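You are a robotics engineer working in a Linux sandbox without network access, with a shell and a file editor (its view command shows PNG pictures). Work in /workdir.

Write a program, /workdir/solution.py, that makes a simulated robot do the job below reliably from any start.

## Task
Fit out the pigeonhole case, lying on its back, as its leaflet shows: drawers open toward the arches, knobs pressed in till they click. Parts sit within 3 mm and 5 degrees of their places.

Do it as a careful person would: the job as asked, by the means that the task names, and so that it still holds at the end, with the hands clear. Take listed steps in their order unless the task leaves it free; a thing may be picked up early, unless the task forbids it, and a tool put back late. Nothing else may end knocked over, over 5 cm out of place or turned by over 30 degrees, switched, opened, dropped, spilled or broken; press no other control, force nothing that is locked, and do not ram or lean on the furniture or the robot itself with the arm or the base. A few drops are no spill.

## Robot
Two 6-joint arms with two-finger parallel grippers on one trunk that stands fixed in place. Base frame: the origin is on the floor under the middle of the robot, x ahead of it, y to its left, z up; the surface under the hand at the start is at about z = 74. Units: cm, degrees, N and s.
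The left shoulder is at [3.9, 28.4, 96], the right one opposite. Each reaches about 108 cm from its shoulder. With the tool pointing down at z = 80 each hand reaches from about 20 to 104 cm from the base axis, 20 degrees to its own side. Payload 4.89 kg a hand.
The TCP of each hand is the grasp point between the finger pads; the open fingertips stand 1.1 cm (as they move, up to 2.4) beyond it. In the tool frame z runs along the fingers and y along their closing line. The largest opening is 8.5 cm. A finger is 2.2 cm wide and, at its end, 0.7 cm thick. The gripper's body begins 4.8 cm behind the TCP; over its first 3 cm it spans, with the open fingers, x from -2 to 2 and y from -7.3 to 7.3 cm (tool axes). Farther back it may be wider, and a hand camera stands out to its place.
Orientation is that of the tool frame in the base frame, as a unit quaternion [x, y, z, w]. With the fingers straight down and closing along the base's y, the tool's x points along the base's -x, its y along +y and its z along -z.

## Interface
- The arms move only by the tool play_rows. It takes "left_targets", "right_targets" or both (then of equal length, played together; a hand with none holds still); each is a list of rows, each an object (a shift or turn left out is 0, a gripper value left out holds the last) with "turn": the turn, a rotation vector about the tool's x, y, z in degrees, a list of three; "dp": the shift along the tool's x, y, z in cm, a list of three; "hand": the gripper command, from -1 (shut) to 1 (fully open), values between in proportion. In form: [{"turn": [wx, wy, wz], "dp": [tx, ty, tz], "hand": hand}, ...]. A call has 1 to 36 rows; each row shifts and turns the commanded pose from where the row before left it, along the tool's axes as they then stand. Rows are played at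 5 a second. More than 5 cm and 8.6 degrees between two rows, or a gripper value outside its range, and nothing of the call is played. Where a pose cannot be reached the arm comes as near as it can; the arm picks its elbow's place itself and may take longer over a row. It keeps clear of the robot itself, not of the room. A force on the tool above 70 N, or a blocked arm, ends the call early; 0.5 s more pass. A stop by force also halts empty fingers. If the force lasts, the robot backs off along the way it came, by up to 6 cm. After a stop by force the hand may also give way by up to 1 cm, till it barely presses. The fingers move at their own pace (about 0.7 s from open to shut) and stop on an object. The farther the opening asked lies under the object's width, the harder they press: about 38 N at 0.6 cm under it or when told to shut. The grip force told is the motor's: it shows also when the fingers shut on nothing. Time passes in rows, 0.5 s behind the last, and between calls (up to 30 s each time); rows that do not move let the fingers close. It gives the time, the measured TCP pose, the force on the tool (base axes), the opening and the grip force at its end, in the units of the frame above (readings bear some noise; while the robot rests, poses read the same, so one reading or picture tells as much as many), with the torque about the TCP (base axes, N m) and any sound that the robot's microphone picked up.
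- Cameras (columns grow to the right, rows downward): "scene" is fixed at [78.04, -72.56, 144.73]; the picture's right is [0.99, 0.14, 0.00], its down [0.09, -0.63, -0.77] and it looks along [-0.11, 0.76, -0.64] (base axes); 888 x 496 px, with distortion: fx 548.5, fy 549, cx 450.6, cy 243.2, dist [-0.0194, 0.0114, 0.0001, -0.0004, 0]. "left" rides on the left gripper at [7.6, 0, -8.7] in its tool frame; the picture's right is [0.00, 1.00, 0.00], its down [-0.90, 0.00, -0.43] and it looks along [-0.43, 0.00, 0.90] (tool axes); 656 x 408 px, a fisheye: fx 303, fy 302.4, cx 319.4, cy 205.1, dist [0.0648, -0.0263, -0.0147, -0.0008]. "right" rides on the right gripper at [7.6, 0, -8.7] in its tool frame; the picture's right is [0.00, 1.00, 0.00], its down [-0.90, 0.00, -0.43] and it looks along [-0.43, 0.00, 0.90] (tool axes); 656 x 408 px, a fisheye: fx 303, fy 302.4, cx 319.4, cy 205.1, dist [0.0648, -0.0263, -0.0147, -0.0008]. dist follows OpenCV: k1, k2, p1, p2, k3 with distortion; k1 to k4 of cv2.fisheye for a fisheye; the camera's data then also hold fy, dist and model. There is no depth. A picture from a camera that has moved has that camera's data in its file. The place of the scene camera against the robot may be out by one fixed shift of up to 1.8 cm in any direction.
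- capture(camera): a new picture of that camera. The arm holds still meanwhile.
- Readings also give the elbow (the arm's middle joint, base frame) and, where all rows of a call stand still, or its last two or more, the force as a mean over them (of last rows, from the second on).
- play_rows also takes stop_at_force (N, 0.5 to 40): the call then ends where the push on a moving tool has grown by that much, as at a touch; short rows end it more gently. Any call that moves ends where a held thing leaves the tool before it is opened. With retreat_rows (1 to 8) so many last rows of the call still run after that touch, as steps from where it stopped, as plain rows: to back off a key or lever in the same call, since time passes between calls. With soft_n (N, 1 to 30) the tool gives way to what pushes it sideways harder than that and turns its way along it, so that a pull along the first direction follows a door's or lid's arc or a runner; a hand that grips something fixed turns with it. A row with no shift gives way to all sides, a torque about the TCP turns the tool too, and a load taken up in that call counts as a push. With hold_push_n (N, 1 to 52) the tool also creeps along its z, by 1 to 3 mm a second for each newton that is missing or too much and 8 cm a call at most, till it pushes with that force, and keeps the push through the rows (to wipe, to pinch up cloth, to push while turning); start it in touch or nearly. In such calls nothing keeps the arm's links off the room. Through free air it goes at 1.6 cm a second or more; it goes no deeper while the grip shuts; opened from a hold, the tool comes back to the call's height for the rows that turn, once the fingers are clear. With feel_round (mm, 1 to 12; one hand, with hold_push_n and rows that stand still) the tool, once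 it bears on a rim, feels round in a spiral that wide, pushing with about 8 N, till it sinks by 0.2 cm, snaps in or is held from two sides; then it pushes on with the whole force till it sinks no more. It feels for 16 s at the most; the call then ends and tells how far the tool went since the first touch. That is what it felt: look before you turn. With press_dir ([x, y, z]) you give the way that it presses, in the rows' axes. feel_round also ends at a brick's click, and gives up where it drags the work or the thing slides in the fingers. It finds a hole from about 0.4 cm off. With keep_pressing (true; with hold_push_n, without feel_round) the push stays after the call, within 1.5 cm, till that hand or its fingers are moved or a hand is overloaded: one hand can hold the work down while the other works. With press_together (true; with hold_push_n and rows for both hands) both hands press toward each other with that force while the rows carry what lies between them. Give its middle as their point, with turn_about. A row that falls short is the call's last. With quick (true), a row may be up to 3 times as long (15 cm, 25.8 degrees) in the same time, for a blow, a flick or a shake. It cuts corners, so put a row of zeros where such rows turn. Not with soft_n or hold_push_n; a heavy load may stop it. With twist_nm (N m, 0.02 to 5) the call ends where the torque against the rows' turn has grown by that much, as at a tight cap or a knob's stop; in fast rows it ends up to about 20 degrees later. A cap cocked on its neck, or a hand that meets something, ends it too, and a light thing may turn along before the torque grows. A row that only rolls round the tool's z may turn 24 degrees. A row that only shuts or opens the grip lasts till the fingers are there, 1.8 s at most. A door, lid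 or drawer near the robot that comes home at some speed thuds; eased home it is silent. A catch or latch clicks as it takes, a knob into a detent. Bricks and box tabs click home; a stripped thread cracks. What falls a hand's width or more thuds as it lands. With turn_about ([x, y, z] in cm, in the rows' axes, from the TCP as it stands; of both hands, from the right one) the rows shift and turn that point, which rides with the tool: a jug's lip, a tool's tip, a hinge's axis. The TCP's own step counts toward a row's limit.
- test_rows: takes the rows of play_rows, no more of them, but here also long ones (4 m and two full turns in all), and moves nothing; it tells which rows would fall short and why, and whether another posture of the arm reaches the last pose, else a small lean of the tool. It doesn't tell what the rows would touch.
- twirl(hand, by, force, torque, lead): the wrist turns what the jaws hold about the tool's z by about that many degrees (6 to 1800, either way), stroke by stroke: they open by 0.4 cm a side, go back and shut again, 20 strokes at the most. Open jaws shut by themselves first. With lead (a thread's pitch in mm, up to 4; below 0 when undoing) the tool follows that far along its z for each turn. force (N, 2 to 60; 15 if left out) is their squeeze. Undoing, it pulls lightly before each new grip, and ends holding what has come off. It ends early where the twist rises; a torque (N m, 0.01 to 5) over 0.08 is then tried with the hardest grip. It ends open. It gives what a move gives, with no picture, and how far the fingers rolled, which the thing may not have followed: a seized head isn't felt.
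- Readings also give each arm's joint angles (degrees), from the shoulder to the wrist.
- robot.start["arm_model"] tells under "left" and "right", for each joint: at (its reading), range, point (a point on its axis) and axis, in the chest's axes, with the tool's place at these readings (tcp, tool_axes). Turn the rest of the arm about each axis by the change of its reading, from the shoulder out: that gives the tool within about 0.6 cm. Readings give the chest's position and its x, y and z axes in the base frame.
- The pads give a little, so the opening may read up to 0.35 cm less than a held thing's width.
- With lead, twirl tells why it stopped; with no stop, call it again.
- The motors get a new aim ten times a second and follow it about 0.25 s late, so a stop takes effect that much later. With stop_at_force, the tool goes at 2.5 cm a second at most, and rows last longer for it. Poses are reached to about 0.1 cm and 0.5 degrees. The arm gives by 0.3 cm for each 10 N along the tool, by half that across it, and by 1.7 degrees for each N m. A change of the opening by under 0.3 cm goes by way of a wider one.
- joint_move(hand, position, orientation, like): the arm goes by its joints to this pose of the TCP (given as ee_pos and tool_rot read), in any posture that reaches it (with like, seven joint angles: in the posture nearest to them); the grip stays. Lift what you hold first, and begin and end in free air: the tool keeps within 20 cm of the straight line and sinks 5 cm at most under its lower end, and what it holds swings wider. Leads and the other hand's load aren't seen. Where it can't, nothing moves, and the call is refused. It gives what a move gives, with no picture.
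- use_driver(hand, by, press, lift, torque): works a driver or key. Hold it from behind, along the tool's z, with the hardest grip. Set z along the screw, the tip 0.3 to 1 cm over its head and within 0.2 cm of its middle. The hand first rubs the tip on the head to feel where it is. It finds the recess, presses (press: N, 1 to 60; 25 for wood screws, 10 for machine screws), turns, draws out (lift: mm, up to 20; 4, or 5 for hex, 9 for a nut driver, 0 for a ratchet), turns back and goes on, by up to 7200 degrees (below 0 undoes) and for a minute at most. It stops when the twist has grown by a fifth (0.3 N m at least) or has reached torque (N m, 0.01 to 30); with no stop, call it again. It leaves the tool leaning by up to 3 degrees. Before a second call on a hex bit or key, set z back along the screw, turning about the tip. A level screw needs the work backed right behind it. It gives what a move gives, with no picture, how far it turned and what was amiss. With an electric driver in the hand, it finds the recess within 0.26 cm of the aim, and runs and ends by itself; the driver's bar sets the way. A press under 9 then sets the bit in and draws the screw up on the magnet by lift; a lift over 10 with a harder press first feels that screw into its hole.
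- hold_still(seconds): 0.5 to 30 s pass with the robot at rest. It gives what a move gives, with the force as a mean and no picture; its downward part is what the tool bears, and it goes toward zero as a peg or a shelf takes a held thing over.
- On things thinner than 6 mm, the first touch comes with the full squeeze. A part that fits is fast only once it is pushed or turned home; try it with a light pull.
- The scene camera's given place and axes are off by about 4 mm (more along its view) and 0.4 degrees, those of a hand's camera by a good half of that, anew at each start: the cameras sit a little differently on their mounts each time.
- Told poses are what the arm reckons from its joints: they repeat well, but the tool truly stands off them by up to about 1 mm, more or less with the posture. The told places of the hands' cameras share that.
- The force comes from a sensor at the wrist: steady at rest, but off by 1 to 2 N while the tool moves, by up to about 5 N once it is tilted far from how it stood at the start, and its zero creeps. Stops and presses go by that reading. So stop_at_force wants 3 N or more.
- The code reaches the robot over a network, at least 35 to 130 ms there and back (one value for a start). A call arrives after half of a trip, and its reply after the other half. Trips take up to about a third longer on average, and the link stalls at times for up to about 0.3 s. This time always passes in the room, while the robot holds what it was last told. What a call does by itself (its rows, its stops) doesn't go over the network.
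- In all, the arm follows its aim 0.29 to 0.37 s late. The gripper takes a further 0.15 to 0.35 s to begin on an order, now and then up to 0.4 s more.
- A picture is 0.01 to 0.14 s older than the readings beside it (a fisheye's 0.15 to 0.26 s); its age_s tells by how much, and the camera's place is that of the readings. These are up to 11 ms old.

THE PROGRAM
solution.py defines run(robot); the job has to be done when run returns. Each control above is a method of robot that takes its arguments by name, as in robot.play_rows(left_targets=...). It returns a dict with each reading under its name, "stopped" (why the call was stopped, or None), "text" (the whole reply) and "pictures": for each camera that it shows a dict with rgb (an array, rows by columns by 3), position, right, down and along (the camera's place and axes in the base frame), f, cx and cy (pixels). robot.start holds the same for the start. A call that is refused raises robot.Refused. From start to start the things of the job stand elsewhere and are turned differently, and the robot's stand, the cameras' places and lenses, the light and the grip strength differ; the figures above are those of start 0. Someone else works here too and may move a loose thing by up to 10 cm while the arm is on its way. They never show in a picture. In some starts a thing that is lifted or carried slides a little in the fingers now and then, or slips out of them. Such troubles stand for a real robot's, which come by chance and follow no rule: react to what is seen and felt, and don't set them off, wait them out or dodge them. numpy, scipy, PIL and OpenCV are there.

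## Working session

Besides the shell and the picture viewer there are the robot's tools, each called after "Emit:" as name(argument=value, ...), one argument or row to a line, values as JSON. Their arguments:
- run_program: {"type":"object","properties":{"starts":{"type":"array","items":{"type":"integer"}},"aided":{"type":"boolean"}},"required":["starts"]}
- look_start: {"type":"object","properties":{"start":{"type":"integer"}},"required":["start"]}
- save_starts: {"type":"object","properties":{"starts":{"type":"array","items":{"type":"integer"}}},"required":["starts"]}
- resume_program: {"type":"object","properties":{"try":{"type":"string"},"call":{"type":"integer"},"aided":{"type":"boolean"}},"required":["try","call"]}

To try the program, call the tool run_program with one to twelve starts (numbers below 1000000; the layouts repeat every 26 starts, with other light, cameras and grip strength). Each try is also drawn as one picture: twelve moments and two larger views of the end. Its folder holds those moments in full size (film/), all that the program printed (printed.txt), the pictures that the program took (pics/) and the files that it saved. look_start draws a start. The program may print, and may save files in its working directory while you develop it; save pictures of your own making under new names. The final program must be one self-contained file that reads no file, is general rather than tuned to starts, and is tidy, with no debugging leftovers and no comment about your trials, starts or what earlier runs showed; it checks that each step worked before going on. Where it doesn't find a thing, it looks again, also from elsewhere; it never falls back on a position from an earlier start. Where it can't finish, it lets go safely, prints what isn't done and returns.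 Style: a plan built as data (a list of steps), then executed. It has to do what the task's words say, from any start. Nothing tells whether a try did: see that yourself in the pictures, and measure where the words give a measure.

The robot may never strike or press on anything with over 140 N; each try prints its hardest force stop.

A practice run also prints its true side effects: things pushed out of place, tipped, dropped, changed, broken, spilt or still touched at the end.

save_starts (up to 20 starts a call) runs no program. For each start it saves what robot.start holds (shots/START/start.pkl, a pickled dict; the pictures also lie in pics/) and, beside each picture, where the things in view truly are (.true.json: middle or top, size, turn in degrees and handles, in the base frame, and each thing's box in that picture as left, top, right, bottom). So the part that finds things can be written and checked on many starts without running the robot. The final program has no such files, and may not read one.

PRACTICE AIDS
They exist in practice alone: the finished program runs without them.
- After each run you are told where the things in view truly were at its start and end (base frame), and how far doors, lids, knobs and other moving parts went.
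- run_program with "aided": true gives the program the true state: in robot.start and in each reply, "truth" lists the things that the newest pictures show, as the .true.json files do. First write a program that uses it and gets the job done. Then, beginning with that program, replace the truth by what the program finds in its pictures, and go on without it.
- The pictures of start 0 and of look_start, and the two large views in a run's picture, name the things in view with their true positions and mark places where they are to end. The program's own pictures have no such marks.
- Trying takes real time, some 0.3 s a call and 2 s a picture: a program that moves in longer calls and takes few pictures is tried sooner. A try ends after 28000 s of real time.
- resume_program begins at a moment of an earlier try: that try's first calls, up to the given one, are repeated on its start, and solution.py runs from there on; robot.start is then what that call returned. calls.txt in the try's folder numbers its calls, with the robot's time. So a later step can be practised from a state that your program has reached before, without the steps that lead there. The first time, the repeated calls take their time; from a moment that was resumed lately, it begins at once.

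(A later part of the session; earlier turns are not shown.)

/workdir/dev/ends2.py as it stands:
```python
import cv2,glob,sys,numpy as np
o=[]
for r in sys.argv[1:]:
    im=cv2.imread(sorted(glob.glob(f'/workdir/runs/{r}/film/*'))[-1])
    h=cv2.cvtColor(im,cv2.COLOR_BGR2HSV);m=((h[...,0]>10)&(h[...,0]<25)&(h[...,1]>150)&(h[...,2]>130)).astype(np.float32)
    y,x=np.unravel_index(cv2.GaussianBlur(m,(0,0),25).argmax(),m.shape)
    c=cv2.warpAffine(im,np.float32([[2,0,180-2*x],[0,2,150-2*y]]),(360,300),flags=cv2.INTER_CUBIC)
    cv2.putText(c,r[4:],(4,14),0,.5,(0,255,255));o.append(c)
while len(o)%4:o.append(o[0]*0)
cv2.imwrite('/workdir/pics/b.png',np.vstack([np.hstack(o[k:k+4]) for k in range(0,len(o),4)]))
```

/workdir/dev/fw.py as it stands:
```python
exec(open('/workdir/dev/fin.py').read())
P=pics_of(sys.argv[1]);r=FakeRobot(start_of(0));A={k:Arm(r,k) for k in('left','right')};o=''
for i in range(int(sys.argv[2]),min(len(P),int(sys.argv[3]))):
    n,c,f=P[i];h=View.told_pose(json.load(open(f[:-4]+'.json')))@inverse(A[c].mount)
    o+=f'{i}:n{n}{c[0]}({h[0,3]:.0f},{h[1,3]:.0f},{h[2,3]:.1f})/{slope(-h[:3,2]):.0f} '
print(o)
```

```bash
cd /workdir; export OMP_NUM_THREADS=1; R=$(cd runs; ls -d 038_*); python dev/ends2.py $R; python dev/fw.py 038_start132 100 200; echo; python dev/fw.py 038_start115 115 200; python dev/fin.py 4 0.56 038_start106:-1 038_start118:-1 038_start119:-1 038_start133:-1 038_start132:-1,-5,-6,-7 038_start115:-1
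```

```text
100:n834l(70,-1,89.3)/1 101:n837l(70,-1,77.8)/0 102:n843l(70,-1,77.6)/0 103:n847l(62,23,90.6)/0 104:n850l(62,23,88.3)/0 105:n878l(62,23,89.1)/1 106:n884l(71,-10,89.5)/20 107:n887l(71,-10,77.8)/20 108:n893l(71,-10,77.8)/20 109:n897l(68,17,90.8)/20 110:n900l(68,17,88.4)/20 111:n922l(68,17,88.9)/19 

115:n929r(50,-15,102.1)/1 116:n932r(53,-18,102.1)/1 117:n935r(51,-17,102.0)/1 118:n938r(54,-13,101.9)/1 119:n942r(50,-9,89.3)/49 120:n945r(50,-9,76.7)/49 121:n953r(50,-9,76.6)/49 122:n958r(74,-4,90.7)/29 123:n961r(74,-4,88.3)/29 124:n983r(74,-4,89.4)/29 125:n990l(67,-17,88.1)/1 126:n993l(67,-17,75.8)/1 127:n1002l(67,-17,75.9)/0 128:n1006l(71,24,88.9)/1 129:n1009l(71,23,86.5)/1 130:n1035l(72,23,88.7)/1 131:n1040l(58,-11,88.1)/0 132:n1043l(58,-11,75.9)/1 133:n1051l(58,-11,75.9)/1 134:n1056l(75,17,88.8)/0 135:n1059l(75,16,86.5)/0 136:n1084l(77,16,88.7)/1 137:n1089l(62,-21,88.1)/1 138:n1092l(62,-21,75.8)/1 139:n1100l(62,-21,75.9)/0 140:n1109r(79,1,102.0)/0 141:n1112r(83,-3,102.0)/0 142:n1115r(80,-2,102.0)/0 143:n1119l(86,8,101.8)/15 144:n1123r(71,-17,104.5)/1 145:n1126r(84,-29,104.5)/0 146:n1129r(86,-20,104.6)/15 147:n1132r(81,-7,104.5)/0 148:n1136l(33,21,104.5)/0 149:n1139l(46,9,104.4)/1 150:n1142l(58,-4,104.5)/0 151:n1145l(68,6,104.6)/1 152:n1148l(56,19,104.6)/0 153:n1152l(43,31,104.6)/0 154:n1156r(73,-27,104.2)/0 155:n1159r(86,-40,104.5)/0 156:n1162r(97,-23,104.6)/15 157:n1165r(84,-10,104.5)/15 158:n1169l(35,11,104.4)/1 159:n1172l(48,-2,104.5)/1 160:n1175l(61,-15,104.6)/0 161:n1178l(79,4,104.6)/0 162:n1181l(66,16,104.6)/1 163:n1184l(54,29,104.6)/0 164:n1189r(69,-28,89.3)/0 165:n1192r(69,-28,76.9)/0 166:n1201r(69,-28,76.9)/0 167:n1226l(55,-0,87.9)/0 168:n1229l(55,-1,75.8)/0 169:n1232l(55,-1,75.8)/0 170:n1236l(84,3,88.9)/1 171:n1239l(84,3,86.4)/0 172:n1268l(85,2,88.7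)/1 
```

View /workdir/pics/b.png

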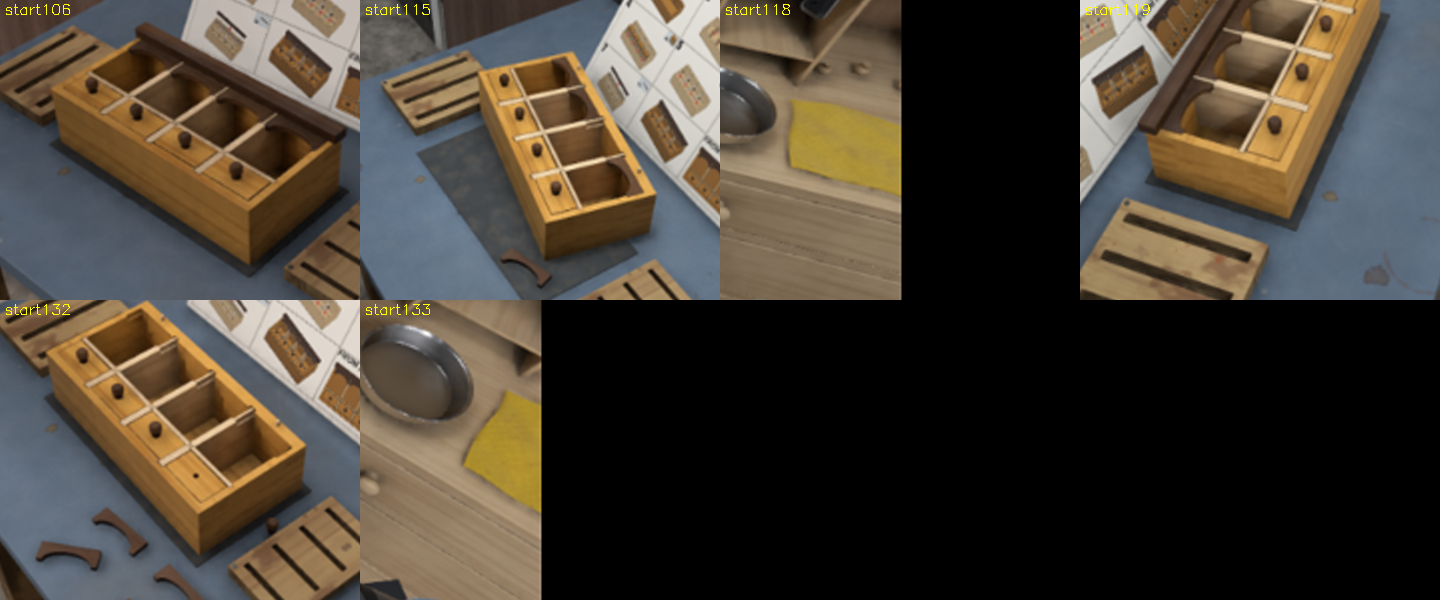

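View /workdir/pics/a.png

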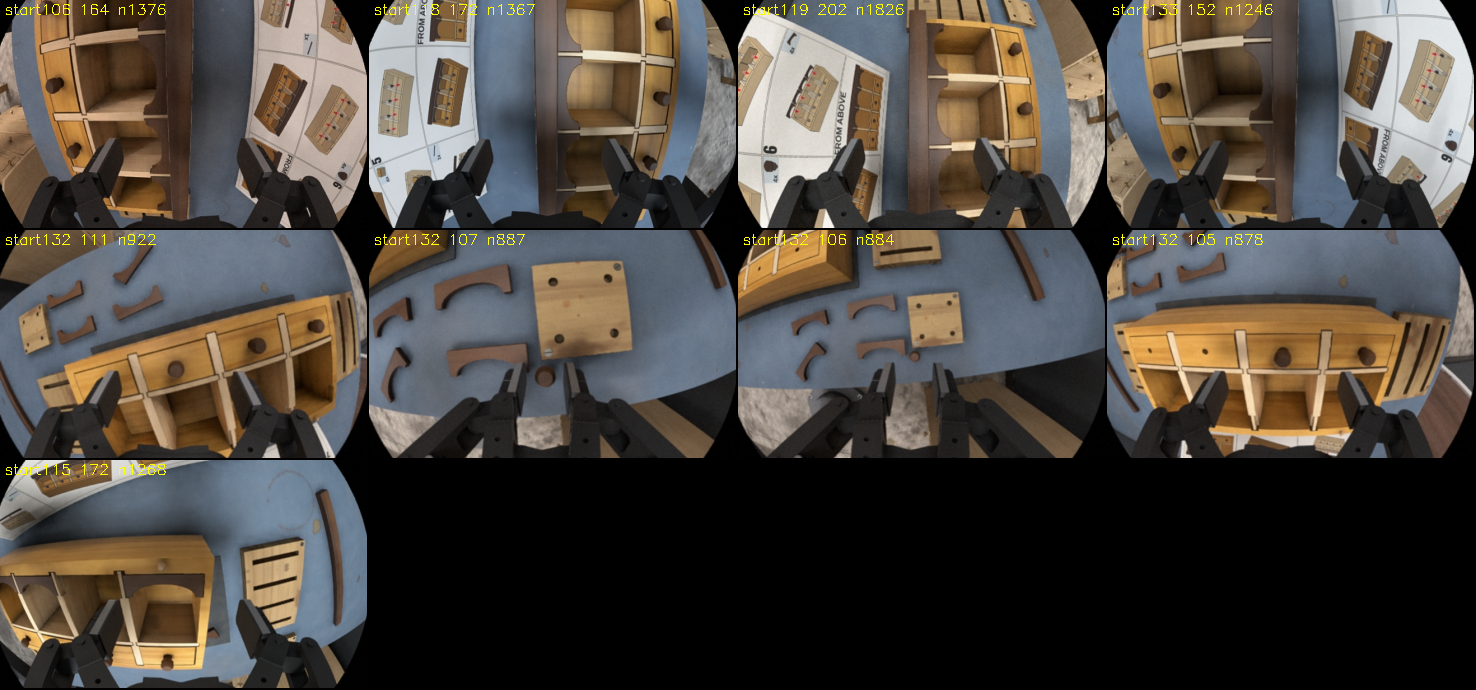

